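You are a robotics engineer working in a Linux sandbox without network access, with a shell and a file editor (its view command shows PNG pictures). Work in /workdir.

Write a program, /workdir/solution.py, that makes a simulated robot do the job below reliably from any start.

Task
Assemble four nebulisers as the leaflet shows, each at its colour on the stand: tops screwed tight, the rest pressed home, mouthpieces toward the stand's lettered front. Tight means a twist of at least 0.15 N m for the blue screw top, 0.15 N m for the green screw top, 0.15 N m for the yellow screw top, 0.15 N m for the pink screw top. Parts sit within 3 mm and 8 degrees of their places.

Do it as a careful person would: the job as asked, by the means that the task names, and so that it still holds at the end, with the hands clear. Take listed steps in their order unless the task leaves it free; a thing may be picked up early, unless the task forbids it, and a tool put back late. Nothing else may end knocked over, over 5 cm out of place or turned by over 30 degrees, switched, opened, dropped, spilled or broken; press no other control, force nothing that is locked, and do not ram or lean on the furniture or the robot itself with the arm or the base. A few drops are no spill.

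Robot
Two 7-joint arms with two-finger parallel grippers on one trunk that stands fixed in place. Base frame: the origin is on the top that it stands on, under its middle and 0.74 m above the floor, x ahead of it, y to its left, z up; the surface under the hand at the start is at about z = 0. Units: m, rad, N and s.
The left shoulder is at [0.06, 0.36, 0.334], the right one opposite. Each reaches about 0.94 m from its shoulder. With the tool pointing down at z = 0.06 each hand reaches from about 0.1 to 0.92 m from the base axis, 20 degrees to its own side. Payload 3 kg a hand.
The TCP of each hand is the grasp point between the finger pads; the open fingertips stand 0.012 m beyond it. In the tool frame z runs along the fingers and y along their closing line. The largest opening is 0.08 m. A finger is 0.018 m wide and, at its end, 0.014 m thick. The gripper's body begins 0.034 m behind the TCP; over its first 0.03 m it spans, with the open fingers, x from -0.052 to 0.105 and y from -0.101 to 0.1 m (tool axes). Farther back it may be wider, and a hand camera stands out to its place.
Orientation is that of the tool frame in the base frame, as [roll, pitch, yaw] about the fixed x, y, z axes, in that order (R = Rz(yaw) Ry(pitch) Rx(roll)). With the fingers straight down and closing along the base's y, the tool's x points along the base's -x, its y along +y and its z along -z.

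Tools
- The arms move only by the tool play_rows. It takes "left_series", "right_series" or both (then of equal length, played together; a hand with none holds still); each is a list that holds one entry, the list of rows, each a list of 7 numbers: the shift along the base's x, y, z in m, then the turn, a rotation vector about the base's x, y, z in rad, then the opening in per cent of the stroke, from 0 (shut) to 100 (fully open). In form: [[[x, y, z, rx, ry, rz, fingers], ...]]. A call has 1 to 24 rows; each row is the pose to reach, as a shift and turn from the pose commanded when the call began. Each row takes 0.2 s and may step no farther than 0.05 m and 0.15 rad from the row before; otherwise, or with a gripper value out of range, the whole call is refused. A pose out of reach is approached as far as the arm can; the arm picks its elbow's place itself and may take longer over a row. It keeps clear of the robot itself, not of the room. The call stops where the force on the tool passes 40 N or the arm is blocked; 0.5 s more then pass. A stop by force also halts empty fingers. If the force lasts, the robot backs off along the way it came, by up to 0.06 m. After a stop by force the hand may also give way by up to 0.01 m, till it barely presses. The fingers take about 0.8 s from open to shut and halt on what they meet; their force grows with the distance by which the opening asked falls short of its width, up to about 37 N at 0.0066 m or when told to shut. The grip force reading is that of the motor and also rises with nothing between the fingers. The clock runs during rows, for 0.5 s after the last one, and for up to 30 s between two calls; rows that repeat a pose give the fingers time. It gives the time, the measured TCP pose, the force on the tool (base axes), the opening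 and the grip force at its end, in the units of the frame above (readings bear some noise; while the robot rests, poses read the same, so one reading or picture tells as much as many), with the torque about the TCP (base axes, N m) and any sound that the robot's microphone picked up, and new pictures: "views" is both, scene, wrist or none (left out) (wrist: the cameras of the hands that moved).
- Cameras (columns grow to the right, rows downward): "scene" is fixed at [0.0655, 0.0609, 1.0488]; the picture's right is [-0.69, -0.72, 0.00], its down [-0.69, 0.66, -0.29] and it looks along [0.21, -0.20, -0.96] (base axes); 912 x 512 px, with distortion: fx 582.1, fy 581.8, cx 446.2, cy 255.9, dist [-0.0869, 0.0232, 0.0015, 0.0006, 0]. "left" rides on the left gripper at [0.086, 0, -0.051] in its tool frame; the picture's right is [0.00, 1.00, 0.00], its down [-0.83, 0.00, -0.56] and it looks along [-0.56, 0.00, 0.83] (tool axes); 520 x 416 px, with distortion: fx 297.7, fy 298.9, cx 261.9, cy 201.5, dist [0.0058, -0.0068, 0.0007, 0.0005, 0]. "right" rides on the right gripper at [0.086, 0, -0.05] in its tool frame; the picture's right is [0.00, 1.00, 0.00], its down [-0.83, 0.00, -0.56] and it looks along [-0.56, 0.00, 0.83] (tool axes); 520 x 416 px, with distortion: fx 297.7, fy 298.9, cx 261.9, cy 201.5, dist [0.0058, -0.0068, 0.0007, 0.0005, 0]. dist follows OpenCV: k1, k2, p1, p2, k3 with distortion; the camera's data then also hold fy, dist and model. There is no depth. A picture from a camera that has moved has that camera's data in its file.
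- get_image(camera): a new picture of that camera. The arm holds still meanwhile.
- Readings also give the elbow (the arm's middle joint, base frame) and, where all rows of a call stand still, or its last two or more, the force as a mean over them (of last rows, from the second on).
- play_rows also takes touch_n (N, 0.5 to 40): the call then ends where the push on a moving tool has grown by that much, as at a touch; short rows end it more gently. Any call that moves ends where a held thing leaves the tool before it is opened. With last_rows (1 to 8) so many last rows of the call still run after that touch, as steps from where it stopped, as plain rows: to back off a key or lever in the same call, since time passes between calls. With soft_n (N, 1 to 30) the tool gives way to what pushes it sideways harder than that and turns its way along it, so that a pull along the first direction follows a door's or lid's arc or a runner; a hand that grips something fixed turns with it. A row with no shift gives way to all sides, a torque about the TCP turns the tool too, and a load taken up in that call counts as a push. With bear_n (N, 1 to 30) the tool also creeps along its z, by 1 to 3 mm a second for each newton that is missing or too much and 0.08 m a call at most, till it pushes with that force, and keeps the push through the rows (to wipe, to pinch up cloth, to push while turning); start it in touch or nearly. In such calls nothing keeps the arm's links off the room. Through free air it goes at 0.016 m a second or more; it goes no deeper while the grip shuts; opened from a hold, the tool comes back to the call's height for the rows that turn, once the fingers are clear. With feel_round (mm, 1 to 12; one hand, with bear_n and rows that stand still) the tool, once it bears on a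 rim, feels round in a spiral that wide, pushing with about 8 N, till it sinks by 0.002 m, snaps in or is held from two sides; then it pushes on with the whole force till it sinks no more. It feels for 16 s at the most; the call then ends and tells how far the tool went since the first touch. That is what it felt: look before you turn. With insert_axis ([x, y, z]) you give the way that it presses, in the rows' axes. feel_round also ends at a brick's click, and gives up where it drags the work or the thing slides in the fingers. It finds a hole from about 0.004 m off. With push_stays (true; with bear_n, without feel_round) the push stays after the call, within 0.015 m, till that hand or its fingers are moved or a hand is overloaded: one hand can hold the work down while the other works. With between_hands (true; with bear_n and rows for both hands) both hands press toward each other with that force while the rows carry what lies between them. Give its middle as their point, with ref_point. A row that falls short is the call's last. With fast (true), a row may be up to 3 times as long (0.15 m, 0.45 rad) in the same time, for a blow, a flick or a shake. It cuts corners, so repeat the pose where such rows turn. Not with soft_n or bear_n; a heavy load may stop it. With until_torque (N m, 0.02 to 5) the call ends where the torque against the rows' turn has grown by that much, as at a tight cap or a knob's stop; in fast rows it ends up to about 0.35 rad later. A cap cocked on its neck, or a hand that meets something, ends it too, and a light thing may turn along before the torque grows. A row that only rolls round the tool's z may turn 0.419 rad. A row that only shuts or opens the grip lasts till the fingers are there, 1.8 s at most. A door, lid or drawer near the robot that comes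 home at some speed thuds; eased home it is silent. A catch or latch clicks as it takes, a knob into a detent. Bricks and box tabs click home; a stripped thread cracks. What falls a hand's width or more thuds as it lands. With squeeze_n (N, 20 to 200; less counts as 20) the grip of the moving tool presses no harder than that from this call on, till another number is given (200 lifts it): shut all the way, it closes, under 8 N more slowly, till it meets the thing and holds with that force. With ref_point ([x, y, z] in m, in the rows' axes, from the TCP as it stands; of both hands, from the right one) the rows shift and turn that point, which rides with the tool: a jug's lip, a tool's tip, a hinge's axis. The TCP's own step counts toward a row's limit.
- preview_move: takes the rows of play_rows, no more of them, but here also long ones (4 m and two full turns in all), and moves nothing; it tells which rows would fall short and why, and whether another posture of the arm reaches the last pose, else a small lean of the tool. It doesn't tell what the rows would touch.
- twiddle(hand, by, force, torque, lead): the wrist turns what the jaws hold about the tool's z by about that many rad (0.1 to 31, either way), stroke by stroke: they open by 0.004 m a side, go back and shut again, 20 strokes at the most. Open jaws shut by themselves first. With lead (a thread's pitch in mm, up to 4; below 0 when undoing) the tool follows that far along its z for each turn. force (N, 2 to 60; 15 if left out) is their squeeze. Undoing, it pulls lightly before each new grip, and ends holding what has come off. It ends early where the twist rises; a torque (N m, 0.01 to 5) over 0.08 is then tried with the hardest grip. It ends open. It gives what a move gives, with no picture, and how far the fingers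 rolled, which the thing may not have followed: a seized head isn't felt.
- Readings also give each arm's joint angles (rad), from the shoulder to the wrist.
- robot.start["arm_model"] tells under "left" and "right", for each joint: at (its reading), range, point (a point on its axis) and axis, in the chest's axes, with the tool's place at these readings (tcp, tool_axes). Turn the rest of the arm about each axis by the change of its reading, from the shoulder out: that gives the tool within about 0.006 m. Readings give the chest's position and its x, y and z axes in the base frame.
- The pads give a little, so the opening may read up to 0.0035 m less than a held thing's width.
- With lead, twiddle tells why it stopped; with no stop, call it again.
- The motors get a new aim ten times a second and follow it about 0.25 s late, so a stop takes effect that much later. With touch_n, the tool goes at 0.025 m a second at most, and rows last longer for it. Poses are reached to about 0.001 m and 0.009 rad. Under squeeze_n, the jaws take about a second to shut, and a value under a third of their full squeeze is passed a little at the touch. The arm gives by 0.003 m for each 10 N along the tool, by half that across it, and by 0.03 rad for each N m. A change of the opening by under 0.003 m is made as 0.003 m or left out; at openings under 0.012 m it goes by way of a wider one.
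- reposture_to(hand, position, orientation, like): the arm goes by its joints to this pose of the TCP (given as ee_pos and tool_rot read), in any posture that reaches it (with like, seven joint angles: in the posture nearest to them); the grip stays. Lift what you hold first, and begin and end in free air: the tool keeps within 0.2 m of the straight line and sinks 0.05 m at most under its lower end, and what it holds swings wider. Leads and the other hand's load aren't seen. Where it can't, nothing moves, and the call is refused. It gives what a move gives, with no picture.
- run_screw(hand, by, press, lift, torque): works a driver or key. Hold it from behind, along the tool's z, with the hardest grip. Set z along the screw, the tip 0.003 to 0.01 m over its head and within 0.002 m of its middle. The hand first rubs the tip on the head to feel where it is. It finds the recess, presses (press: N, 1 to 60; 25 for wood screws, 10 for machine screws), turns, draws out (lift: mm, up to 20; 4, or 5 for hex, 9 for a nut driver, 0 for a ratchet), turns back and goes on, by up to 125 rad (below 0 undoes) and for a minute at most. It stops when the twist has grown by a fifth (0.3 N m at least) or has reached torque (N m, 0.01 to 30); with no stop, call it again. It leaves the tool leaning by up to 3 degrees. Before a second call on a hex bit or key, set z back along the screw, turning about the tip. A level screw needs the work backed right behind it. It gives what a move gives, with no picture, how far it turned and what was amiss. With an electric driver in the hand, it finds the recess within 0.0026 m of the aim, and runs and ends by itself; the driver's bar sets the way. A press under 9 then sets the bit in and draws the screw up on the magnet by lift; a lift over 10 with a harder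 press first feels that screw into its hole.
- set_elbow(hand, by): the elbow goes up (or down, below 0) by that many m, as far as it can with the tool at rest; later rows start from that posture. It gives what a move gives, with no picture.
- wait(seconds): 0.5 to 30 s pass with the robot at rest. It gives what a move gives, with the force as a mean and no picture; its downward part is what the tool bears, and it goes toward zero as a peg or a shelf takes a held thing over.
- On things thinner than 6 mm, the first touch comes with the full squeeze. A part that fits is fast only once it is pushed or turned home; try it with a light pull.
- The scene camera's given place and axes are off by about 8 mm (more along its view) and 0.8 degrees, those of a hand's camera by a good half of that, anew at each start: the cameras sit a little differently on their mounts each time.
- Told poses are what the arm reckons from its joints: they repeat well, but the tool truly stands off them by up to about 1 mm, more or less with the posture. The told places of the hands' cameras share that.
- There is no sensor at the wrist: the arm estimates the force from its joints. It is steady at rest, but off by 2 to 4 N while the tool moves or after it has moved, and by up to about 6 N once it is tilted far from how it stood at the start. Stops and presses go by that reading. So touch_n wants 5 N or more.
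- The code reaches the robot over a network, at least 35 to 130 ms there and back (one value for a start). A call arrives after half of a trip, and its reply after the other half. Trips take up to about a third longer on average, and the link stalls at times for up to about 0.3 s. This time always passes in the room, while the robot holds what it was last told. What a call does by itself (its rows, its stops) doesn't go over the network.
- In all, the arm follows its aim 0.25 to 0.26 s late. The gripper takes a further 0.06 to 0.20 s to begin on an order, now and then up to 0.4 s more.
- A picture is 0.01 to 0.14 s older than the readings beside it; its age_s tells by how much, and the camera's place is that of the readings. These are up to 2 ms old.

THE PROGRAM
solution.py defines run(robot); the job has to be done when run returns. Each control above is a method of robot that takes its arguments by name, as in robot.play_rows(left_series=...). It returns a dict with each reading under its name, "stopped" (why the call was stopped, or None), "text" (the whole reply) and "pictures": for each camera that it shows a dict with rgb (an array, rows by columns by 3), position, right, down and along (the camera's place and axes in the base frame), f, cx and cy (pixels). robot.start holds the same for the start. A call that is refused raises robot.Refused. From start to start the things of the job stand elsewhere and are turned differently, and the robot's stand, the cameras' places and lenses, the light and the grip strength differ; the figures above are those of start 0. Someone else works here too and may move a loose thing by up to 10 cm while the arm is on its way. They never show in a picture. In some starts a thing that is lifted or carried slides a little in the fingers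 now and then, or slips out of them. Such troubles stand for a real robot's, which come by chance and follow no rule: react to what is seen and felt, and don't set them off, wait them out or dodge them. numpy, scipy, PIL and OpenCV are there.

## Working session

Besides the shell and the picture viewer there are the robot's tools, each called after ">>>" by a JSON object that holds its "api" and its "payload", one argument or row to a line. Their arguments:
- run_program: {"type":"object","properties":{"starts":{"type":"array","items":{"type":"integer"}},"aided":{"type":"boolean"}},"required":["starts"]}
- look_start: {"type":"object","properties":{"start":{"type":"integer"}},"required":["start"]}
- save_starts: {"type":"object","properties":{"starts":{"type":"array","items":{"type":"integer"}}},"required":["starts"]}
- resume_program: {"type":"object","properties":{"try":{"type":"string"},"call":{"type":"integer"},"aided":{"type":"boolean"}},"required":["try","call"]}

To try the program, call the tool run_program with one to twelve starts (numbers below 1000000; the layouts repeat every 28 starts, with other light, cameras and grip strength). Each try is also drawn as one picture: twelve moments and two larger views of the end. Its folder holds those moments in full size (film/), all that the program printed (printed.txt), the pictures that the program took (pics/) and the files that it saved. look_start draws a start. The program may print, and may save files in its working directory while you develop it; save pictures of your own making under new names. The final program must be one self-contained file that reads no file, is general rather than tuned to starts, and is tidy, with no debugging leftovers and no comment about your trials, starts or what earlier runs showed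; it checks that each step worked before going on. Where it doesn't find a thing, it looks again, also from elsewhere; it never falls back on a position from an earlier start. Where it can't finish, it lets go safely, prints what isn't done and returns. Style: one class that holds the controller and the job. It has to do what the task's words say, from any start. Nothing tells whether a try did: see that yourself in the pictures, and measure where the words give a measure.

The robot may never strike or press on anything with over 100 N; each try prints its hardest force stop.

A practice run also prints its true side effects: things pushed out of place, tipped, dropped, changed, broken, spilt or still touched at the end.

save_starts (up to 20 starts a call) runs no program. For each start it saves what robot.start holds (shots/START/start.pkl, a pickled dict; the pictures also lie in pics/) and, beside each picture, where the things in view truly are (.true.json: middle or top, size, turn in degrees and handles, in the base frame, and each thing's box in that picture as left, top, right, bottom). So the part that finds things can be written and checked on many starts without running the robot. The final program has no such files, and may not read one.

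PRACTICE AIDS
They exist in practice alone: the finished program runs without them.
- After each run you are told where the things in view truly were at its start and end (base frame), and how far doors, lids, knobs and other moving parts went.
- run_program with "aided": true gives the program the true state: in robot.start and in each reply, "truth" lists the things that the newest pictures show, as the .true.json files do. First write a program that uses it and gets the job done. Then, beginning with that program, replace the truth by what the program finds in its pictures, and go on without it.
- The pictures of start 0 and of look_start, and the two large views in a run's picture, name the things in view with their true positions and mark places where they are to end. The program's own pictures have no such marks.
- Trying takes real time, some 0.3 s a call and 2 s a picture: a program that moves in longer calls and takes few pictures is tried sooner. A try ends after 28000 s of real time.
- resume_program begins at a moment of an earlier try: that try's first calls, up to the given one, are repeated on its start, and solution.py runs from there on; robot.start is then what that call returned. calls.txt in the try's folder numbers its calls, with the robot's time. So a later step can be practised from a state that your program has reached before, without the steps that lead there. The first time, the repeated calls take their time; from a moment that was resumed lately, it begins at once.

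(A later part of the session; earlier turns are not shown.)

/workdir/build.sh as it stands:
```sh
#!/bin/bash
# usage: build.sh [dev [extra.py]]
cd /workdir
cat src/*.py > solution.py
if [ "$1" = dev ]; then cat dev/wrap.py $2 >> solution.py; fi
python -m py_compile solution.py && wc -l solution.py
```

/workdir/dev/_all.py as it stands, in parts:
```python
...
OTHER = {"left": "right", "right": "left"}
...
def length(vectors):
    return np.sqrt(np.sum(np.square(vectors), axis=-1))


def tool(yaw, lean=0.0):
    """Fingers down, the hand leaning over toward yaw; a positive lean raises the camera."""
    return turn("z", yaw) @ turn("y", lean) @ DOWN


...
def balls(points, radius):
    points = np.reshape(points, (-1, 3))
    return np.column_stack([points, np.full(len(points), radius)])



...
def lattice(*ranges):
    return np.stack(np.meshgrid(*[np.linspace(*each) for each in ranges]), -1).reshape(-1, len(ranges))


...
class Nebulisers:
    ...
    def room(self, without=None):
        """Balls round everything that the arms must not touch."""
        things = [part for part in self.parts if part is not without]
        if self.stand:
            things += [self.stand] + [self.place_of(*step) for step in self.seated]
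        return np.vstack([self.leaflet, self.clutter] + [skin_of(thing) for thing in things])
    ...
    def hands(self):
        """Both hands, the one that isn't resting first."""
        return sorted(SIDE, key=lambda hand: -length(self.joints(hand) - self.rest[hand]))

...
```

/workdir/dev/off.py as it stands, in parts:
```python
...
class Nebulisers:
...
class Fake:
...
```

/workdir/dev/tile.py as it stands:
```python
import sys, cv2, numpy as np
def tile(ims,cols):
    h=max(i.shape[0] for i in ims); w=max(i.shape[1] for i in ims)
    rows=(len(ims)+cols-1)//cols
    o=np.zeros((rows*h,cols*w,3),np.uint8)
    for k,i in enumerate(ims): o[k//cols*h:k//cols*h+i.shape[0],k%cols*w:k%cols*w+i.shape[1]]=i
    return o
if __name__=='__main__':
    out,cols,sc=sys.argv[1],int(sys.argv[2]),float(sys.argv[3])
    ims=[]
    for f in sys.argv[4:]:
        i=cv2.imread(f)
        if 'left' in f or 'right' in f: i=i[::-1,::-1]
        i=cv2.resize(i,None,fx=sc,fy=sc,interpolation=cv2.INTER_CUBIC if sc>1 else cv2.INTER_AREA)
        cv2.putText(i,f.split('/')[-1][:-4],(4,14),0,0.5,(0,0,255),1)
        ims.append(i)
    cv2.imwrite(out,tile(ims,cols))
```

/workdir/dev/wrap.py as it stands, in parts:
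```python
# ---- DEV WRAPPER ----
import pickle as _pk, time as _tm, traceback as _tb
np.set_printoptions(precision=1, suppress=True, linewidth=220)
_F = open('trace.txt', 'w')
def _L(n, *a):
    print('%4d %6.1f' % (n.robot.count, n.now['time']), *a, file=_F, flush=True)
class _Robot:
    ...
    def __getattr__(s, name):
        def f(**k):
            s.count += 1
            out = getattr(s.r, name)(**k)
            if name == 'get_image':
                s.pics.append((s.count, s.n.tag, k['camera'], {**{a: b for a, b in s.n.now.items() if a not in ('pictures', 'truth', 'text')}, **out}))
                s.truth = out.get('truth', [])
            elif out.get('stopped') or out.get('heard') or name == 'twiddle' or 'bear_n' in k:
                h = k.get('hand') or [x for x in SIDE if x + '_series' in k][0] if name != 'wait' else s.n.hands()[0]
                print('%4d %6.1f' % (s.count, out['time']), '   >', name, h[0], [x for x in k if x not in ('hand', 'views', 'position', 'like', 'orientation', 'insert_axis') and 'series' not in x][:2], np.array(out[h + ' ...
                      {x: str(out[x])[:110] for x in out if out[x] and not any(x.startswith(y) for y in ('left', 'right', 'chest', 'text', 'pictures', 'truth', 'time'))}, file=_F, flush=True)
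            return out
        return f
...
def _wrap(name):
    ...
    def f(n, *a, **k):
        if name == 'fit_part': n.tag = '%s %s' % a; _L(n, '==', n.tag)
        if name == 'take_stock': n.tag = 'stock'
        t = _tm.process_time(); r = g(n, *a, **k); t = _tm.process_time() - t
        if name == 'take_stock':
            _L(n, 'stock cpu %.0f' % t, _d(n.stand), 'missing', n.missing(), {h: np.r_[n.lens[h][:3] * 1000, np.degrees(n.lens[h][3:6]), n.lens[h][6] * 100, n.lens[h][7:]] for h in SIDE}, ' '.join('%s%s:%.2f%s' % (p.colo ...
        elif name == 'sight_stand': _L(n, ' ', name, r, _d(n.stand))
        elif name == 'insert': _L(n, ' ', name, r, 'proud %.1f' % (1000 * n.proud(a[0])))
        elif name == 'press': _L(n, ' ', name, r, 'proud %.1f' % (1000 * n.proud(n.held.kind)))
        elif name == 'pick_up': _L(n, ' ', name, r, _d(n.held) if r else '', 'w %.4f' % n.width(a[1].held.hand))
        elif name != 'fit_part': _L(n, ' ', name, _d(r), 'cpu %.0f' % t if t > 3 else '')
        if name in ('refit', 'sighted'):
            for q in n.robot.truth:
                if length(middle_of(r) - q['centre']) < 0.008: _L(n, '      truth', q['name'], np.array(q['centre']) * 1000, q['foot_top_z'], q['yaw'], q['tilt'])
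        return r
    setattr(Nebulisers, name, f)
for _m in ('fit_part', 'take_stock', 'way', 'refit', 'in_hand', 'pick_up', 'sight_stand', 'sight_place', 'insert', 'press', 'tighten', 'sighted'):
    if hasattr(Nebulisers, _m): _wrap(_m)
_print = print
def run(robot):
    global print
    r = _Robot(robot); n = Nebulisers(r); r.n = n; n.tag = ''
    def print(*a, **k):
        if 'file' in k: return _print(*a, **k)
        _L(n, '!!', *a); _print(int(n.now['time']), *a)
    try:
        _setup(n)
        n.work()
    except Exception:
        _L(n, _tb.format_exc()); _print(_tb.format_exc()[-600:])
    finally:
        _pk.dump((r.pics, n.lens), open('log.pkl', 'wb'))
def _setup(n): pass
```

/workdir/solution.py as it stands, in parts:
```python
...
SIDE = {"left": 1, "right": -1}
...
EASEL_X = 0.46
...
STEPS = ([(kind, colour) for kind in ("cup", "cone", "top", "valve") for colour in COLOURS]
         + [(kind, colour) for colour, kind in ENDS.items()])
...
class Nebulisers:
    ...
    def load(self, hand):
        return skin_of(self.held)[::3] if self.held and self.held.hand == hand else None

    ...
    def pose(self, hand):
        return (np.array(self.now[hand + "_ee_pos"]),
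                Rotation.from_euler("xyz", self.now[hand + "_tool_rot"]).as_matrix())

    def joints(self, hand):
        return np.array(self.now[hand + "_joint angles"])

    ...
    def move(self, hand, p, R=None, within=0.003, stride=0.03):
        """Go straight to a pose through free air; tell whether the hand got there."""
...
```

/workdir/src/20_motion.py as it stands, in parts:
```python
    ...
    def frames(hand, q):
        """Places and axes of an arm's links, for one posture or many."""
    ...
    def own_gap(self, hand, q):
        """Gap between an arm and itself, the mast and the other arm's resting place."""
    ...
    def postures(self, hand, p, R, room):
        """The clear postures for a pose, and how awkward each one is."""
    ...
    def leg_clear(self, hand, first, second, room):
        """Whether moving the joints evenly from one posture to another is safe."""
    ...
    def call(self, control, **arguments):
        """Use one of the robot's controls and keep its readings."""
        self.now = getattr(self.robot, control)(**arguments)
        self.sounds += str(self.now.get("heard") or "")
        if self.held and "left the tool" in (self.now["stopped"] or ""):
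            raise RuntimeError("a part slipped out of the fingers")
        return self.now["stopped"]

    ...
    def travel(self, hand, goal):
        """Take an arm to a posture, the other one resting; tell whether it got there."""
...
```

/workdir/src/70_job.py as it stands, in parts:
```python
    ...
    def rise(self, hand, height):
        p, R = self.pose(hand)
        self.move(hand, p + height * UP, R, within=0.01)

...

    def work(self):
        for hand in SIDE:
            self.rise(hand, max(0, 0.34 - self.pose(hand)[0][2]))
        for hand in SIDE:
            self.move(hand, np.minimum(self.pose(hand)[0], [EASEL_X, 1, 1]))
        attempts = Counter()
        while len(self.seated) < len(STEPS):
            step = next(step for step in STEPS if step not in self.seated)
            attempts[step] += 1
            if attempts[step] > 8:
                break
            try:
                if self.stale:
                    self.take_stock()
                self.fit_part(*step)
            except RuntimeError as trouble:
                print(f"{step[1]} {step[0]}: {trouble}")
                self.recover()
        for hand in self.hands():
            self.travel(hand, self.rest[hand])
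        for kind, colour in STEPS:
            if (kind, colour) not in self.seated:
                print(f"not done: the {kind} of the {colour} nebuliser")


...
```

```bash
cd /workdir && grep -l "open(" dev/x*.py dev/e*.py | head; grep -n "pickle.load\|open(" dev/x*.py dev/e1[01].py | head; grep -n "!!" runs/020_start7/trace.txt | head -3; sed -n 70,100p runs/020_start7/trace.txt | cut -c1-200
```

```text
dev/x2.py
dev/x3.py
dev/x2.py:40:    pickle.dump((n.log, n.truth), open('log.pkl', 'wb'))
dev/x3.py:27:    pickle.dump((n.log, n.truth), open('log.pkl', 'wb'))
81: 176  249.8 !! pink cup: there is no clear way for the arm
85: 222  318.3 !! pink cup: there is no clear way for the arm
89: 268  379.3 !! pink cup: there is no clear way for the arm
 156  228.1   sight_place yellow cup [277.2 -88.5  21. ] tilt 0.0 yaw -90.0 sc 0.00/0 
 161  233.8    > play_rows l ['touch_n'] [277.3 -88.5  52.5] F [0.7, 1.4, 0.3] w 0.0348 q7 -2.07 {'stopped': 'stopped in row 4 (left hand): the force on the tool changed by as much as was asked; the c
 161  233.8   insert True proud -0.5
 162  237.0    > play_rows l ['bear_n', 'soft_n'] [276.8 -88.3  51.1] F [-1.5, 4.9, 30.9] w 0.0348 q7 -2.05 {'heard': 'snap'}
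 162  237.0   press True proud -1.9
 167  242.0   sight_stand True None stand [277.1 -50.9  21.3] tilt 0.0 yaw -90.1 sc 0.74/392
 167  242.0   sight_place yellow cup [276.9 -88.4  21.3] tilt 0.0 yaw -90.1 sc 0.00/0 
 167  242.0   sighted yellow cup [276.7 -88.3  20.1] tilt 1.9 yaw -90.1 sc 0.95/113 
 167  242.0       truth yellow nebuliser cup [277. -88.  43.] [0.022, 0.063] 1.0 0
 167  242.0 == cup pink
 167  242.0   way way left lean -0.20 cost 4.0+0.7 take [ 193.6 -392.2   33. ] put [ 276.9 -163.4   52.3] 
 176  249.8 !! pink cup: there is no clear way for the arm
 211  289.3 stock cpu 17 None stand [276.9 -49.5  21.3] tilt 0.0 yaw -90.1 sc 0.74/1118 missing [] {'left': array([-2.4, -3.1, -0.7, -0.4,  0.1,  0.1, -0.2, -1.1, -0.9, -0.1]), 'right': array([ 1. , -
 211  289.3 == cup pink
 211  289.3   way way left lean -0.20 cost 4.1+0.7 take [ 193.6 -392.3   33. ] put [ 276.6 -162.    52.3] 
 222  318.3 !! pink cup: there is no clear way for the arm
 257  356.8 stock cpu 11 None stand [276.7 -49.6  21.4] tilt 0.0 yaw -90.1 sc 0.71/1123 missing [] {'left': array([-2.4, -3.1, -0.7, -0.4,  0.1,  0.1, -0.2, -1.1, -0.9, -0.1]), 'right': array([ 1. , -
 257  356.8 == cup pink
 257  356.8   way way left lean -0.20 cost 4.1+0.8 take [ 193.2 -392.4   33. ] put [ 276.4 -162.1   52.4] 
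 268  379.3 !! pink cup: there is no clear way for the arm
 303  417.4 stock cpu 16 None stand [276.8 -49.6  21.2] tilt 0.0 yaw -90.1 sc 0.77/1118 missing [] {'left': array([-2.4, -3.1, -0.7, -0.4,  0.1,  0.1, -0.2, -1.1, -0.9, -0.1]), 'right': array([ 1. , -
 303  417.4 == cup pink
 303  417.4   way way left lean -0.20 cost 4.1+0.7 take [ 193.2 -392.6   33. ] put [ 276.5 -162.1   52.2] 
 314  444.4 !! pink cup: there is no clear way for the arm
 349  483.3 stock cpu 18 None stand [276.8 -49.4  21.3] tilt 0.0 yaw -90.1 sc 0.74/1116 missing [] {'left': array([-2.4, -3.1, -0.7, -0.4,  0.1,  0.1, -0.2, -1.1, -0.9, -0.1]), 'right': array([ 1. , -
 349  483.3 == cup pink
 349  483.3   way way left lean -0.20 cost 4.1+0.7 take [ 193.5 -392.3   33. ] put [ 276.6 -161.9   52.3] 
 360  512.6 !! pink cup: there is no clear way for the arm
 395  551.6 stock cpu 17 None stand [276.8 -49.5  21.4] tilt 0.0 yaw -90.1 sc 0.72/1114 missing [] {'left': array([-2.4, -3.1, -0.7, -0.4,  0.1,  0.1, -0.2, -1.1, -0.9, -0.1]), 'right': array([ 1. , -
 395  551.6 == cup pink
 395  551.6   way way left lean -0.20 cost 4.1+0.8 take [ 193.4 -392.4   33. ] put [ 276.5 -162.    52.4] 
```

```bash
cd /workdir && python - <<'E'
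s=open('dev/wrap.py').read()
s=s.replace("""            s.count += 1
            out = getattr(s.r, name)(**k)
""","""            try:
                out = getattr(s.r, name)(**k)
            except s.Refused as e:
                print('%4d' % s.count, '      REFUSED', name, k.get('hand'), np.round(k.get('position', 0), 3).tolist(), np.round(k.get('like', 0), 2).tolist(), 'from', np.round(s.n.joints(k.get('hand', 'left')), 2).tolist(), str(e)[:260], file=_F, flush=True)
                raise
            s.count += 1
            if name == 'reposture_to' and abs(np.array(out[k['hand'] + '_joint angles']) - k['like']).max() > 0.35:
                print('%4d' % s.count, '      other posture', np.round(k['like'], 2).tolist(), np.round(out[k['hand'] + '_joint angles'], 2).tolist(), file=_F, flush=True)
""")
s=s.replace("""        if name == 'fit_part': n.tag = '%s %s' % a; _L(n, '==', n.tag)
""","""        if name == 'fit_part':
            n.tag = '%s %s' % a; _L(n, '==', n.tag)
            _S[n.robot.count] = _z.compress(_pk.dumps({k: v for k, v in vars(n).items() if k not in ('robot', 'now')})), {k: v for k, v in n.now.items() if k not in ('pictures', 'truth', 'text')}
""")
s=s.replace("import pickle as _pk,","import pickle as _pk, zlib as _z, base64 as _b,")
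s=s.replace("_F = open('trace.txt', 'w')","_F = open('trace.txt', 'w'); _S = {}")
s=s.replace("""        elif name == 'sight_stand':""","""        elif name == 'route':
            if r is None: _L(n, '   no route', a[0], np.round(n.joints(a[0]), 2).tolist(), np.round(a[1], 2).tolist())
        elif name == 'sight_stand':""")
s=s.replace("for _m in ('fit_part',","for _m in ('route', 'fit_part',")
s=s.replace("""        _pk.dump((r.pics, n.lens), open('log.pkl', 'wb'))""","""        _pk.dump((r.pics, n.lens), open('log.pkl', 'wb')); _pk.dump(_S, open('states.pkl', 'wb'))""")
open('dev/wrap.py','w').write(s)
open('dev/res.py','w').write('''"""usage: res.py run_folder call [steps to stop after] -> builds solution.py that resumes with the saved state"""
import sys, pickle, base64, subprocess
S=pickle.load(open(f'/workdir/runs/{sys.argv[1]}/states.pkl','rb')); c=int(sys.argv[2])
blob=base64.b64encode(S[c][0]).decode()
extra=f"""
def _setup(n):
    vars(n).update(_pk.loads(_z.decompress(_b.b64decode('{blob}'))))
    n.robot.count = {c}
    n.wake = lambda: None
"""
if len(sys.argv)>3: extra+=f"STEPS_ALL = list(STEPS); _STOP = {sys.argv[3]}\\n"
if len(sys.argv)>4: extra+=open(sys.argv[4]).read()
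open('/tmp/extra.py','w').write(extra)
subprocess.run(['/workdir/build.sh','dev','/tmp/extra.py'])
''')
s=open('dev/wrap.py').read()
s=s.replace("""        if name == 'fit_part':
            n.tag""","""        if name == 'fit_part':
            if len(n.seated) >= _STOP or _T[0] > _MAXT: raise KeyboardInterrupt
            n.tag""")
s=s.replace("_S = {}","_S = {}; _STOP = 99; _T = [0]; _MAXT = 12")
s=s.replace("        _L(n, '!!', *a);","        _T[0] += 1; _L(n, '!!', *a);")
s=s.replace("    except Exception:\n","    except KeyboardInterrupt:\n        pass\n    except Exception:\n")
open('dev/wrap.py','w').write(s)
s=open('src/70_job.py').read()
s=s.replace("""    def work(self):
        for hand in SIDE:
            self.rise(hand, max(0, 0.34 - self.pose(hand)[0][2]))
        for hand in SIDE:
            self.move(hand, np.minimum(self.pose(hand)[0], [EASEL_X, 1, 1]))
""","""    def wake(self):
        \"\"\"Lift both hands and draw them back from where the leaflet may stand.\"\"\"
        for hand in SIDE:
            self.rise(hand, max(0, 0.34 - self.pose(hand)[0][2]))
        for hand in SIDE:
            self.move(hand, np.minimum(self.pose(hand)[0], [EASEL_X, 1, 1]))

    def work(self):
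        self.wake()
""")
s=s.replace("""        for kind, colour in STEPS:
            if (kind, colour) not in self.seated:
                print(f"not done: the {kind} of the {colour} nebuliser")
""","""        if len(self.seated) < len(STEPS):
            print("not done:", ", ".join(f"{colour} {kind}" for kind, colour in STEPS
                                         if (kind, colour) not in self.seated))
""")
open('src/70_job.py','w').write(s)
E
echo "_MAXT = 0" > /tmp/e.py; ./build.sh dev /tmp/e.py
```

```text
1498 solution.py
```

>>> {"api": "run_program", "payload": {
  "starts": [1,7],
  "aided": true
}}

```text
start 1: the program ran to its end; ended at 173 s after 126 calls; force stops 0; side effects: none; picture: runs/021_start1/film.png
truly, at the start (base frame, m): nebuliser stand middle [0.277, 0.06, 0.017], turned -88.0 degrees; jet cone middle [0.193, -0.297, 0.019], turned -142.0 degrees; jet cone middle [0.28, 0.455, 0.023], turned -90.0 degrees; jet cone middle [0.355, -0.355, 0.023], turned -90.0 degrees; jet cone middle [0.355, 0.335, 0.023], turned -90.0 degrees; blue nebuliser cup middle [0.355, 0.395, 0.025], turned -90.0 degrees; blue screw top middle [0.43, 0.395, 0.024], turned -90.0 degrees; blue valve chamber middle [0.43, -0.175, 0.024], turned -90.0 degrees; blue mouthpiece middle [0.273, 0.335, 0.03], turned -90.0 degrees; green nebuliser cup middle [0.355, -0.235, 0.025], turned -90.0 degrees; green screw top middle [0.43, -0.295, 0.024], turned -90.0 degrees; green valve chamber middle [0.355, 0.275, 0.024], turned -90.0 degrees; green mouthpiece middle [0.268, -0.174, 0.017], turned 43.0 degrees; yellow nebuliser cup middle [0.43, 0.335, 0.025], turned -90.0 degrees; yellow screw top middle [0.28, 0.395, 0.024], turned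 -90.0 degrees; yellow valve chamber middle [0.355, -0.175, 0.024], turned -90.0 degrees
truly, at the end (base frame, m): nebuliser stand middle [0.277, 0.06, 0.017], turned -88.0 degrees; jet cone middle [0.193, -0.297, 0.019], turned -142.0 degrees; jet cone middle [0.28, 0.455, 0.023], turned -90.0 degrees; jet cone middle [0.355, -0.355, 0.023], turned -90.0 degrees; jet cone middle [0.355, 0.335, 0.023], turned -90.0 degrees; blue nebuliser cup middle [0.355, 0.395, 0.025], turned -90.0 degrees; blue screw top middle [0.43, 0.395, 0.024], turned -90.0 degrees; blue valve chamber middle [0.43, -0.175, 0.024], turned -90.0 degrees; blue mouthpiece middle [0.273, 0.335, 0.03], turned -90.0 degrees; green nebuliser cup middle [0.355, -0.235, 0.025], turned -90.0 degrees; green screw top middle [0.43, -0.295, 0.024], turned -90.0 degrees; green valve chamber middle [0.355, 0.275, 0.024], turned -90.0 degrees; green mouthpiece middle [0.268, -0.174, 0.017], turned 43.0 degrees; yellow nebuliser cup middle [0.43, 0.335, 0.025], turned -90.0 degrees; yellow screw top middle [0.28, 0.395, 0.024], turned -90.0 degrees; yellow valve chamber middle [0.355, -0.175, 0.024], turned -90.0 degrees
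133 blue cup: there is no clear way for the arm

start 7: the program ran to its end; ended at 224 s after 155 calls; force stops 0; side effects: none; picture: runs/021_start7/film.png
truly, at the start (base frame, m): nebuliser stand middle [0.275, -0.05, 0.017], turned -90.0 degrees; jet cone middle [0.114, -0.463, 0.019], turned -170.0 degrees; jet cone middle [0.263, 0.37, 0.023], turned -88.0 degrees; jet cone middle [0.355, -0.455, 0.023], turned -90.0 degrees; jet cone middle [0.342, 0.252, 0.023], turned -88.0 degrees; blue nebuliser cup middle [0.34, 0.312, 0.025], turned -88.0 degrees; blue screw top middle [0.415, 0.315, 0.024], turned -88.0 degrees; blue valve chamber middle [0.43, -0.275, 0.024], turned -90.0 degrees; blue mouthpiece middle [0.259, 0.249, 0.03], turned -88.0 degrees; green nebuliser cup middle [0.355, -0.335, 0.025], turned -90.0 degrees; green screw top middle [0.43, -0.395, 0.024], turned -90.0 degrees; green valve chamber middle [0.344, 0.192, 0.024], turned -88.0 degrees; green mouthpiece middle [0.273, -0.275, 0.03], turned -90.0 degrees; yellow nebuliser cup middle [0.417, 0.255, 0.025], turned -88.0 degrees; yellow screw top middle [0.265, 0.31, 0.024], turned -88.0 degrees; yellow valve chamber middle [0.355, -0.275, 0.024], turned -90.0 degrees
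truly, at the end (base frame, m): nebuliser stand middle [0.275, -0.05, 0.017], turned -90.0 degrees; jet cone middle [0.114, -0.463, 0.019], turned -170.0 degrees; jet cone middle [0.263, 0.37, 0.023], turned -88.0 degrees; jet cone middle [0.355, -0.455, 0.023], turned -90.0 degrees; jet cone middle [0.342, 0.252, 0.023], turned -88.0 degrees; blue nebuliser cup middle [0.277, 0.064, 0.043], turned -88.0 degrees; blue screw top middle [0.415, 0.315, 0.024], turned -88.0 degrees; blue valve chamber middle [0.43, -0.275, 0.024], turned -90.0 degrees; blue mouthpiece middle [0.259, 0.249, 0.03], turned -88.0 degrees; green nebuliser cup middle [0.357, -0.395, 0.025], turned -91.0 degrees; green screw top middle [0.43, -0.395, 0.024], turned -90.0 degrees; green valve chamber middle [0.344, 0.192, 0.024], turned -88.0 degrees; green mouthpiece middle [0.273, -0.275, 0.03], turned -90.0 degrees; yellow nebuliser cup middle [0.417, 0.255, 0.025], turned -88.0 degrees; yellow screw top middle [0.265, 0.31, 0.024], turned -88.0 degrees; yellow valve chamber middle [0.355, -0.275, 0.024], turned -90.0 degrees
182 green cup: a part is not where it was
```

```bash
cd /workdir && grep -h "REFUSED\|no route\|other posture\|way \|!!" runs/021_start*/trace.txt | cut -c1-480
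```

```text
  81  109.7   way way left lean 0.00 cost 2.1+1.4 take [355.6 393.1  33. ] put [275.  172.   53.1] 
  85       REFUSED reposture_to left [0.356, 0.393, 0.103] [1.06, -1.05, -1.59, 2.91, -1.46, 1.06, 0.27] from [-0.86, -0.35, -0.04, 2.5, -0.02, 1.0, -0.79] it found no way there; nothing moved
  85       REFUSED reposture_to left [0.356, 0.393, 0.153] [0.96, -1.16, -1.38, 2.92, -1.29, 1.21, 0.21] from [-0.86, -0.35, -0.04, 2.5, -0.02, 1.0, -0.79] it found no way there; nothing moved
  86       REFUSED reposture_to left [0.356, 0.393, 0.103] [1.06, -1.05, -1.59, 2.91, -1.46, 1.06, 0.27] from [-0.56, -0.73, -0.17, 2.73, -0.13, 1.13, -0.78] it found no way there; nothing moved
  86       REFUSED reposture_to left [0.356, 0.393, 0.153] [0.96, -1.16, -1.38, 2.92, -1.29, 1.21, 0.21] from [-0.56, -0.73, -0.17, 2.73, -0.13, 1.13, -0.78] it found no way there; nothing moved
  86  133.5 !! blue cup: there is no clear way for the arm
  80  107.8   way way right lean 0.00 cost 1.1+0.6 take [340.3 311.8  33. ] put [277.7  62.   52.9] 
 111  167.6   way way left lean 0.00 cost 1.3+0.7 take [ 354.5 -334.6   33. ] put [276.8 -11.4  52.1] 
 119  182.3 !! green cup: a part is not where it was
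```

```bash
cd /workdir && cat > /tmp/a.py <<'E'
exec(open('/workdir/dev/off.py').read())
n=Nebulisers(Fake(1))
print(n.limits['left'])
a=np.array([-0.86, -0.35, -0.04, 2.5, -0.02, 1.0, -0.79]); b=np.array([1.06, -1.05, -1.59, 2.91, -1.46, 1.06, 0.27])
q=np.linspace(a,b,11); f=n.frames('left',q)
print(np.column_stack([f.p,f.elbow,n.own_gap('left',q)])*1000)
q,c=n.postures('left',f.p[-1],f.R[-1],n.room())
print(np.column_stack([q,c,n.own_gap('left',q)*1000,n.frames('left',q).elbow])[::2])
E
python /tmp/a.py
```

```text
[[-2.86 -1.73 -2.86  0.1  -2.86 -0.58 -3.65]
 [ 2.86  1.73  2.86  3.04  2.86  3.12  2.08]]
[[321.35 691.25 310.14  37.33 338.72 659.11 218.62]
 [316.2  679.09 317.     6.96 338.51 655.54 220.3 ]
 [313.81 667.18 317.41 -24.37 348.33 649.29 221.59]
 [315.1  654.52 310.28 -53.59 368.42 640.09 213.65]
 [320.65 639.42 295.29 -77.59 398.1  627.73 192.54]
 [330.3  619.69 272.89 -93.5  435.74 612.14 172.04]
 [342.76 592.92 244.17 -99.01 478.86 593.33 152.42]
 [355.5  557.08 210.75 -92.63 524.33 571.41 133.95]
 [364.85 511.14 174.66 -73.84 568.67 546.62 116.89]
 [366.5  455.57 138.16 -43.24 608.34 519.29 101.46]
 [356.14 392.66 103.59  -2.43 640.13 489.86  87.86]]
[[ -0.61   0.25   0.59   2.5    2.82  -0.45  -3.41   4.59 151.87   0.21   0.41   0.62]
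 [ -0.74   0.27   0.75   2.52   2.71  -0.46  -3.29   3.38 151.87   0.2    0.42   0.62]
 [ -0.86   0.31   0.89   2.53   2.6   -0.47  -3.17   2.78 151.87   0.2    0.43   0.62]
 [ -0.96   0.34   1.02   2.55   2.49  -0.5   -3.05   2.74 151.87   0.2    0.44   0.62]
 [ -1.05   0.39   1.13   2.57   2.38  -0.53  -2.92   3.21 145.84   0.2    0.46   0.61]
 [ -2.12   1.63   1.47   2.91  -1.69   1.6    0.27   3.88  88.18  -0.03   0.67   0.31]
 [  0.83   0.39  -1.13   2.57  -2.38  -0.53   1.66   3.16 147.93   0.22   0.3    0.61]
 [  0.74   0.35  -1.02   2.55  -2.49  -0.5    1.78   2.7  151.84   0.22   0.31   0.62]
 [  0.64   0.31  -0.89   2.53  -2.6   -0.47   1.9    3.22 151.87   0.21   0.33   0.62]
 [  0.52   0.28  -0.75   2.52  -2.71  -0.46   2.02   5.26 151.87   0.21   0.34   0.62]
 [  2.47  -0.26  -2.47   2.51   2.76  -0.45  -3.35   5.23 151.87   0.2    0.41   0.62]
 [  2.34  -0.29  -2.32   2.52   2.66  -0.47  -3.23   4.16 151.87   0.2    0.42   0.62]
 [  2.23  -0.32  -2.18   2.54   2.55  -0.48  -3.11   3.65 151.87   0.2    0.43   0.62]
 [  2.13  -0.37  -2.06   2.56   2.43  -0.51  -2.98   3.74 149.83   0.2    0.45   0.61]
 [  2.05  -0.42  -1.96   2.58   2.32  -0.55  -2.86   4.2  139.31   0.2    0.47   0.61]
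 [ -2.27  -0.42   1.96   2.58  -2.32  -0.55   1.59   4.32 146.3    0.22   0.29   0.61]
 [ -2.35  -0.37   2.06   2.56  -2.43  -0.51   1.72   3.86 149.77   0.22   0.3    0.61]
 [ -2.45  -0.32   2.18   2.54  -2.55  -0.48   1.84   3.89 151.87   0.22   0.32   0.62]
 [ -2.56  -0.29   2.32   2.52  -2.66  -0.47   1.96   5.53 151.87   0.21   0.33   0.62]
 [  1.86   1.05  -1.55   2.91   1.46   1.06  -1.54   4.12  13.42   0.06   0.07   0.49]
 [  1.9    0.57  -1.67   2.94   1.18   0.62  -1.42   3.29  16.43   0.08   0.18   0.6 ]
 [  1.98   0.4   -1.8    2.97   0.99   0.47  -1.3    2.31  25.91   0.09   0.23   0.63]
 [  2.11   0.3   -1.97   2.99   0.81   0.38  -1.18   2.22  41.64   0.09   0.27   0.65]
 [  2.27   0.24  -2.18   3.01   0.63   0.33  -1.06   3.04  58.25   0.09   0.3    0.65]
 [ -2.41   0.26   2.07   3.    -0.72   0.35  -0.15   2.74  69.26   0.08   0.44   0.65]
 [ -2.26   0.34   1.88   2.98  -0.9    0.42  -0.03   1.98  70.28   0.07   0.47   0.64]
 [ -2.16   0.47   1.73   2.95  -1.08   0.53   0.09   1.45  75.42   0.06   0.51   0.62]
 [ -2.09   0.73   1.62   2.93  -1.29   0.76   0.21   1.32  83.21   0.03   0.58   0.57]
 [ -1.28  -1.05   1.59   2.91   1.46   1.06  -1.54   3.91  13.42   0.06   0.07   0.49]
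 [ -1.24  -0.57   1.47   2.94   1.18   0.62  -1.42   2.97  16.43   0.08   0.18   0.6 ]
 [ -1.16  -0.4    1.34   2.97   0.99   0.47  -1.3    1.82  25.91   0.09   0.23   0.63]
 [ -1.03  -0.3    1.17   2.99   0.81   0.38  -1.18   1.51  41.64   0.09   0.27   0.65]
 [ -0.87  -0.24   0.96   3.01   0.63   0.33  -1.06   2.06  58.25   0.09   0.3    0.65]
 [  0.74  -0.26  -1.07   3.    -0.72   0.35  -0.15   1.74  69.26   0.08   0.44   0.65]
 [  0.88  -0.34  -1.26   2.98  -0.9    0.42  -0.03   1.22  70.28   0.07   0.47   0.64]
 [  0.98  -0.47  -1.41   2.95  -1.08   0.53   0.09   0.88  75.42   0.06   0.51   0.62]
 [  1.05  -0.73  -1.53   2.93  -1.29   0.76   0.21   0.89  83.21   0.03   0.58   0.57]]
```

```bash
cd /workdir && cat > dev/x4.py <<'E'
def run(robot):
    n = Nebulisers(robot); n.wake()
    n.clutter = balls(lattice((0.05, 0.46, 20), (-0.6, 0.6, 50), (0.05, 0.05, 1)), 0.01)
    rng = np.random.default_rng(int(abs(robot.start['left_ee_pos'][1]) * 1e4))
    out = []
    for hand in n.hands():
        n.travel(OTHER[hand], n.rest[OTHER[hand]])
        room = n.room(); k = 0
        while k < 110:
            p = np.array([rng.uniform(0.08, 0.45), rng.uniform(-0.5, 0.6) * SIDE[hand], rng.uniform(0.1, 0.2)])
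            R = tool(rng.uniform(0, 6.3), rng.choice([0, 0, 0.3, -0.3, 0.6, 0.9]))
            q, c = n.postures(hand, p, R, room)
            if not len(q) or c.min() > 6: continue
            q = q[np.argmin(c + rng.uniform(0, 1.5, len(c)))]
            a = n.joints(hand)
            if not n.leg_clear(hand, a, q, room):
                if rng.random() < 0.1: n.travel(hand, n.rest[hand])
                continue
            k += 1
            try:
                s = n.call('reposture_to', hand=hand, position=p.tolist(), like=q.tolist(), orientation=Rotation.from_matrix(R).as_euler('xyz').tolist())
                out.append((hand, a, q, n.joints(hand), s, n.joints(OTHER[hand])))
            except robot.Refused as e:
                out.append((hand, a, q, None, str(e), n.joints(OTHER[hand])))
    _pk.dump(out, open('rep.pkl', 'wb'))
    _print(len(out), sum(o[3] is None for o in out), {o[4] for o in out})
E
./build.sh dev dev/x4.py
```

```text
1523 solution.py
```

>>> {"api": "run_program", "payload": {
  "starts": [1,7],
  "aided": true
}}

```text
start 1: the program crashed; ended at 363 s after 115 calls; force stops 0; side effects: none; picture: runs/022_start1/film.png
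truly, at the start (base frame, m): nebuliser stand middle [0.277, 0.06, 0.017], turned -88.0 degrees; jet cone middle [0.193, -0.297, 0.019], turned -142.0 degrees; jet cone middle [0.28, 0.455, 0.023], turned -90.0 degrees; jet cone middle [0.355, -0.355, 0.023], turned -90.0 degrees; jet cone middle [0.355, 0.335, 0.023], turned -90.0 degrees; blue nebuliser cup middle [0.355, 0.395, 0.025], turned -90.0 degrees; blue screw top middle [0.43, 0.395, 0.024], turned -90.0 degrees; blue valve chamber middle [0.43, -0.175, 0.024], turned -90.0 degrees; blue mouthpiece middle [0.273, 0.335, 0.03], turned -90.0 degrees; green nebuliser cup middle [0.355, -0.235, 0.025], turned -90.0 degrees; green screw top middle [0.43, -0.295, 0.024], turned -90.0 degrees; green valve chamber middle [0.355, 0.275, 0.024], turned -90.0 degrees; green mouthpiece middle [0.268, -0.174, 0.017], turned 43.0 degrees; yellow nebuliser cup middle [0.43, 0.335, 0.025], turned -90.0 degrees; yellow screw top middle [0.28, 0.395, 0.024], turned -90.0 degrees; yellow valve chamber middle [0.355, -0.175, 0.024], turned -90.0 degrees
truly, at the end (base frame, m): nebuliser stand middle [0.277, 0.06, 0.017], turned -88.0 degrees; jet cone middle [0.193, -0.297, 0.019], turned -142.0 degrees; jet cone middle [0.28, 0.455, 0.023], turned -90.0 degrees; jet cone middle [0.355, 0.335, 0.023], turned -90.0 degrees; blue nebuliser cup middle [0.355, 0.395, 0.025], turned -90.0 degrees; blue screw top middle [0.43, 0.395, 0.024], turned -90.0 degrees; blue mouthpiece middle [0.273, 0.335, 0.03], turned -90.0 degrees; green nebuliser cup middle [0.355, -0.235, 0.025], turned -90.0 degrees; green valve chamber middle [0.355, 0.275, 0.024], turned -90.0 degrees; green mouthpiece middle [0.268, -0.174, 0.017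], turned 43.0 degrees; yellow nebuliser cup middle [0.43, 0.335, 0.025], turned -90.0 degrees; yellow screw top middle [0.28, 0.395, 0.024], turned -90.0 degrees; yellow valve chamber middle [0.355, -0.175, 0.024], turned -90.0 degrees; pink nebuliser cup middle [0.26, -0.3, 0.025], turned 168.0 degrees; pink screw top middle [0.28, -0.235, 0.024], turned -90.0 degrees; pink valve chamber middle [0.28, 0.275, 0.024], turned -90.0 degrees
Traceback (most recent call last):
  File "solution.py", line 1514, in run
    if rng.random() < 0.1: n.travel(hand, n.rest[hand])
                           ~~~~~~~~^^^^^^^^^^^^^^^^^^^^
  File "solution.py", line 504, in travel
    way = self.route(hand, goal, barred)
  File "solution.py", line 1468, in f
    if r is None: _L(n, '   no route', a[0], np.round(n.joints(a[0]), 2).tolist(), np.round(a[1], 2).tolist())
                  ~~^^^^^^^^^^^^^^^^^^^^^^^^^^^^^^^^^^^^^^^^^^^^^^^^^^^^^^^^^^^^^^^^^^^^^^^^^^^^^^^^^^^^^^^^^^
  File "solution.py", line 1427, in _L
    print('%4d %6.1f' % (n.robot.count, n.now['time']), *a, file=_F, flush=True)
          ~~~~~~~~~~~~^~~~~~~~~~~~~~~~~~~~~~~~~~~~~~~~
TypeError: %d format: a real number is required, not function

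start 7: the program crashed; ended at 158 s after 50 calls; force stops 0; side effects: none; picture: runs/022_start7/film.png
truly, at the start (base frame, m): nebuliser stand middle [0.275, -0.05, 0.017], turned -90.0 degrees; jet cone middle [0.114, -0.463, 0.019], turned -170.0 degrees; jet cone middle [0.263, 0.37, 0.023], turned -88.0 degrees; jet cone middle [0.355, -0.455, 0.023], turned -90.0 degrees; jet cone middle [0.342, 0.252, 0.023], turned -88.0 degrees; blue nebuliser cup middle [0.34, 0.312, 0.025], turned -88.0 degrees; blue screw top middle [0.415, 0.315, 0.024], turned -88.0 degrees; blue valve chamber middle [0.43, -0.275, 0.024], turned -90.0 degrees; blue mouthpiece middle [0.259, 0.249, 0.03], turned -88.0 degrees; green nebuliser cup middle [0.355, -0.335, 0.025], turned -90.0 degrees; green screw top middle [0.43, -0.395, 0.024], turned -90.0 degrees; green valve chamber middle [0.344, 0.192, 0.024], turned -88.0 degrees; green mouthpiece middle [0.273, -0.275, 0.03], turned -90.0 degrees; yellow nebuliser cup middle [0.417, 0.255, 0.025], turned -88.0 degrees; yellow screw top middle [0.265, 0.31, 0.024], turned -88.0 degrees; yellow valve chamber middle [0.355, -0.275, 0.024], turned -90.0 degrees
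truly, at the end (base frame, m): nebuliser stand middle [0.275, -0.05, 0.017], turned -90.0 degrees; jet cone middle [0.114, -0.463, 0.019], turned -170.0 degrees; jet cone middle [0.263, 0.37, 0.023], turned -88.0 degrees; jet cone middle [0.355, -0.455, 0.023], turned -90.0 degrees; blue screw top middle [0.415, 0.315, 0.024], turned -88.0 degrees; blue valve chamber middle [0.43, -0.275, 0.024], turned -90.0 degrees; green nebuliser cup middle [0.355, -0.335, 0.025], turned -90.0 degrees; green screw top middle [0.43, -0.395, 0.024], turned -90.0 degrees; green mouthpiece middle [0.273, -0.275, 0.03], turned -90.0 degrees; yellow nebuliser cup middle [0.417, 0.255, 0.025], turned -88.0 degrees; yellow screw top middle [0.265, 0.31, 0.024], turned -88.0 degrees; yellow valve chamber middle [0.355, -0.275, 0.024], turned -90.0 degrees; yellow infant mask middle [0.43, -0.455, 0.027], turned -90.0 degrees; pink nebuliser cup middle [0.194, -0.393, 0.021], turned 123.0 degrees; pink screw top middle [0.28, -0.335, 0.024], turned -90.0 degrees; pink infant mask middle [0.413, 0.375, 0.027], turned -88.0 degrees
Traceback (most recent call last):
  File "solution.py", line 1514, in run
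    if rng.random() < 0.1: n.travel(hand, n.rest[hand])
                           ~~~~~~~~^^^^^^^^^^^^^^^^^^^^
  File "solution.py", line 504, in travel
    way = self.route(hand, goal, barred)
  File "solution.py", line 1468, in f
    if r is None: _L(n, '   no route', a[0], np.round(n.joints(a[0]), 2).tolist(), np.round(a[1], 2).tolist())
                  ~~^^^^^^^^^^^^^^^^^^^^^^^^^^^^^^^^^^^^^^^^^^^^^^^^^^^^^^^^^^^^^^^^^^^^^^^^^^^^^^^^^^^^^^^^^^
  File "solution.py", line 1427, in _L
    print('%4d %6.1f' % (n.robot.count, n.now['time']), *a, file=_F, flush=True)
          ~~~~~~~~~~~~^~~~~~~~~~~~~~~~~~~~~~~~~~~~~~~~
TypeError: %d format: a real number is required, not function
```

```bash
cd /workdir && sed -i 's/    n = Nebulisers(robot); n.wake()/    r = _Robot(robot); n = Nebulisers(r); r.n = n; n.tag = ""; n.wake()/' dev/x4.py && ./build.sh dev dev/x4.py
```

```text
1523 solution.py
```

>>> {"api": "run_program", "payload": {
  "starts": [1],
  "aided": true
}}

```text
start 1: the program ran to its end; ended at 895 s after 289 calls; force stops 0; side effects: none; picture: runs/023_start1/film.png
truly, at the start (base frame, m): nebuliser stand middle [0.277, 0.06, 0.017], turned -88.0 degrees; jet cone middle [0.193, -0.297, 0.019], turned -142.0 degrees; jet cone middle [0.28, 0.455, 0.023], turned -90.0 degrees; jet cone middle [0.355, -0.355, 0.023], turned -90.0 degrees; jet cone middle [0.355, 0.335, 0.023], turned -90.0 degrees; blue nebuliser cup middle [0.355, 0.395, 0.025], turned -90.0 degrees; blue screw top middle [0.43, 0.395, 0.024], turned -90.0 degrees; blue valve chamber middle [0.43, -0.175, 0.024], turned -90.0 degrees; blue mouthpiece middle [0.273, 0.335, 0.03], turned -90.0 degrees; green nebuliser cup middle [0.355, -0.235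, 0.025], turned -90.0 degrees; green screw top middle [0.43, -0.295, 0.024], turned -90.0 degrees; green valve chamber middle [0.355, 0.275, 0.024], turned -90.0 degrees; green mouthpiece middle [0.268, -0.174, 0.017], turned 43.0 degrees; yellow nebuliser cup middle [0.43, 0.335, 0.025], turned -90.0 degrees; yellow screw top middle [0.28, 0.395, 0.024], turned -90.0 degrees; yellow valve chamber middle [0.355, -0.175, 0.024], turned -90.0 degrees
truly, at the end (base frame, m): nebuliser stand middle [0.277, 0.06, 0.017], turned -88.0 degrees; jet cone middle [0.193, -0.297, 0.019], turned -142.0 degrees; jet cone middle [0.355, -0.355, 0.023], turned -90.0 degrees; blue screw top middle [0.43, 0.395, 0.024], turned -90.0 degrees; blue valve chamber middle [0.43, -0.175, 0.024], turned -90.0 degrees; green nebuliser cup middle [0.355, -0.235, 0.025], turned -90.0 degrees; green screw top middle [0.43, -0.295, 0.024], turned -90.0 degrees; green mouthpiece middle [0.268, -0.174, 0.017], turned 43.0 degrees; yellow nebuliser cup middle [0.43, 0.335, 0.025], turned -90.0 degrees; yellow valve chamber middle [0.355, -0.175, 0.024], turned -90.0 degrees; yellow infant mask middle [0.43, -0.355, 0.027], turned -90.0 degrees; pink nebuliser cup middle [0.26, -0.3, 0.025], turned 168.0 degrees; pink screw top middle [0.28, -0.235, 0.024], turned -90.0 degrees; pink infant mask middle [0.43, 0.455, 0.027], turned -90.0 degrees; washed parts tray middle [0.355, 0.365, 0.007], turned -90.0 degrees; teal pyjama top middle [0.14, -0.564, 0.031], its own corners (two of the hem, then the upper outer ends) [[0.07, -0.567, 0.002], [0.131, -0.566, 0.002], [0.17, -0.661, 0.001], [0.083, -0.484, 0.005]], the middle of its top edge [0.225, -0.563, 0.003], 19% lying open
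220 19 {None, 'it found no way there; nothing moved'}
```

```bash
cd /workdir && cat > /tmp/a.py <<'E'
exec(open('/workdir/dev/off.py').read())
n=Nebulisers(Fake(1))
D=pickle.load(open('runs/023_start1/rep.pkl','rb'))
rows=[]
for h,a,q,got,s,o in D:
    lo,hi=n.limits[h]; Q=np.linspace(a,q,30); f=n.frames(h,Q)
    m=np.minimum(q-lo,hi-q)
    rows.append((got is None,h[0],m.argmin()+1,m.min(),n.own_gap(h,q)*1000,n.own_gap(h,Q).min()*1000,abs(q-a).max(),length(f.p-np.linspace(f.p[0],f.p[-1],30)).max()*1000,-1 if got is None else abs(got-q).max(),q,f.p[-1],np.degrees(np.arccos(-f.R[:,2,2])).max()))
for r in rows:
    if r[0]: print('REF %s j%d m%.2f own %.0f/%.0f dq %.1f dev %.0f'%r[1:8],r[9],r[10],int(r[11]))
ok=[r for r in rows if not r[0]]
print('ok margins',sorted((round(r[3],2),int(r[2])) for r in ok)[:25])
print('ok own',sorted(round(r[4]) for r in ok)[:15],sorted(round(r[5]) for r in ok)[:15])
print('ok diff',np.array(sorted(r[8] for r in ok)[-40:]))
for r in sorted(ok,key=lambda r:-r[8])[:14]: print('OK %s j%d m%.2f own %.0f/%.0f dq %.1f dev %.0f diff %.2f'%r[1:9],r[9])
E
python /tmp/a.py; grep "no route" runs/023_start1/trace.txt | head
```

```text
REF r j4 m1.15 own 15/15 dq 2.7 dev 69 [ 1.61  0.44 -0.3   1.89  0.52  0.96 -2.08] [0.16 0.25 0.18] 34
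REF r j4 m0.15 own 27/27 dq 2.8 dev 115 [ 0.08 -0.01  1.27  2.88 -1.68  0.83 -0.33] [ 0.23 -0.07  0.11] 51
REF r j7 m0.42 own 5/5 dq 3.1 dev 17 [ 0.58  0.71  0.95  1.69 -0.67  1.38 -3.23] [0.22 0.23 0.2 ] 17
REF r j5 m0.35 own 27/26 dq 2.4 dev 63 [ 0.2   1.12  1.18  2.14 -2.51  0.54 -1.6 ] [0.13 0.26 0.13] 52
REF r j6 m0.03 own 46/46 dq 3.1 dev 95 [ 1.75 -0.32 -1.83  2.79 -2.67 -0.55 -2.38] [ 0.24 -0.23  0.16] 34
REF r j2 m0.63 own 14/14 dq 1.0 dev 57 [ 0.51  1.1   1.13  1.53 -0.64  1.65  0.69] [0.18 0.2  0.14] 34
REF l j4 m0.12 own 38/38 dq 1.8 dev 76 [-0.22 -0.17  1.37  2.92 -1.03 -0.01  1.59] [0.16 0.03 0.1 ] 34
 110  364.0    no route right [-0.46, -0.51, 1.25, 2.74, -2.68, -0.49, 0.75] [-0.9, -0.35, 0.0, 2.5, 0.0, 1.0, -0.8]
 110  364.0    no route right [-0.46, -0.51, 1.25, 2.74, -2.68, -0.49, 0.75] [-0.9, -0.35, 0.0, 2.5, 0.0, 1.0, -0.8]/tmp/a.py:8: RuntimeWarning: invalid value encountered in arccos
  rows.append((got is None,h[0],m.argmin()+1,m.min(),n.own_gap(h,q)*1000,n.own_gap(h,Q).min()*1000,abs(q-a).max(),length(f.p-np.linspace(f.p[0],f.p[-1],30)).max()*1000,-1 if got is None else abs(got-q).max(),q,f.p[-1],np.degrees(np.arccos(-f.R[:,2,2])).max()))
Traceback (most recent call last):
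  File "/tmp/a.py", line 10, in <module>
    if r[0]: print('REF %s j%d m%.2f own %.0f/%.0f dq %.1f dev %.0f'%r[1:8],r[9],r[10],int(r[11]))
                                                                                       ~~~^^^^^^^
ValueError: cannot convert float NaN to integer
```

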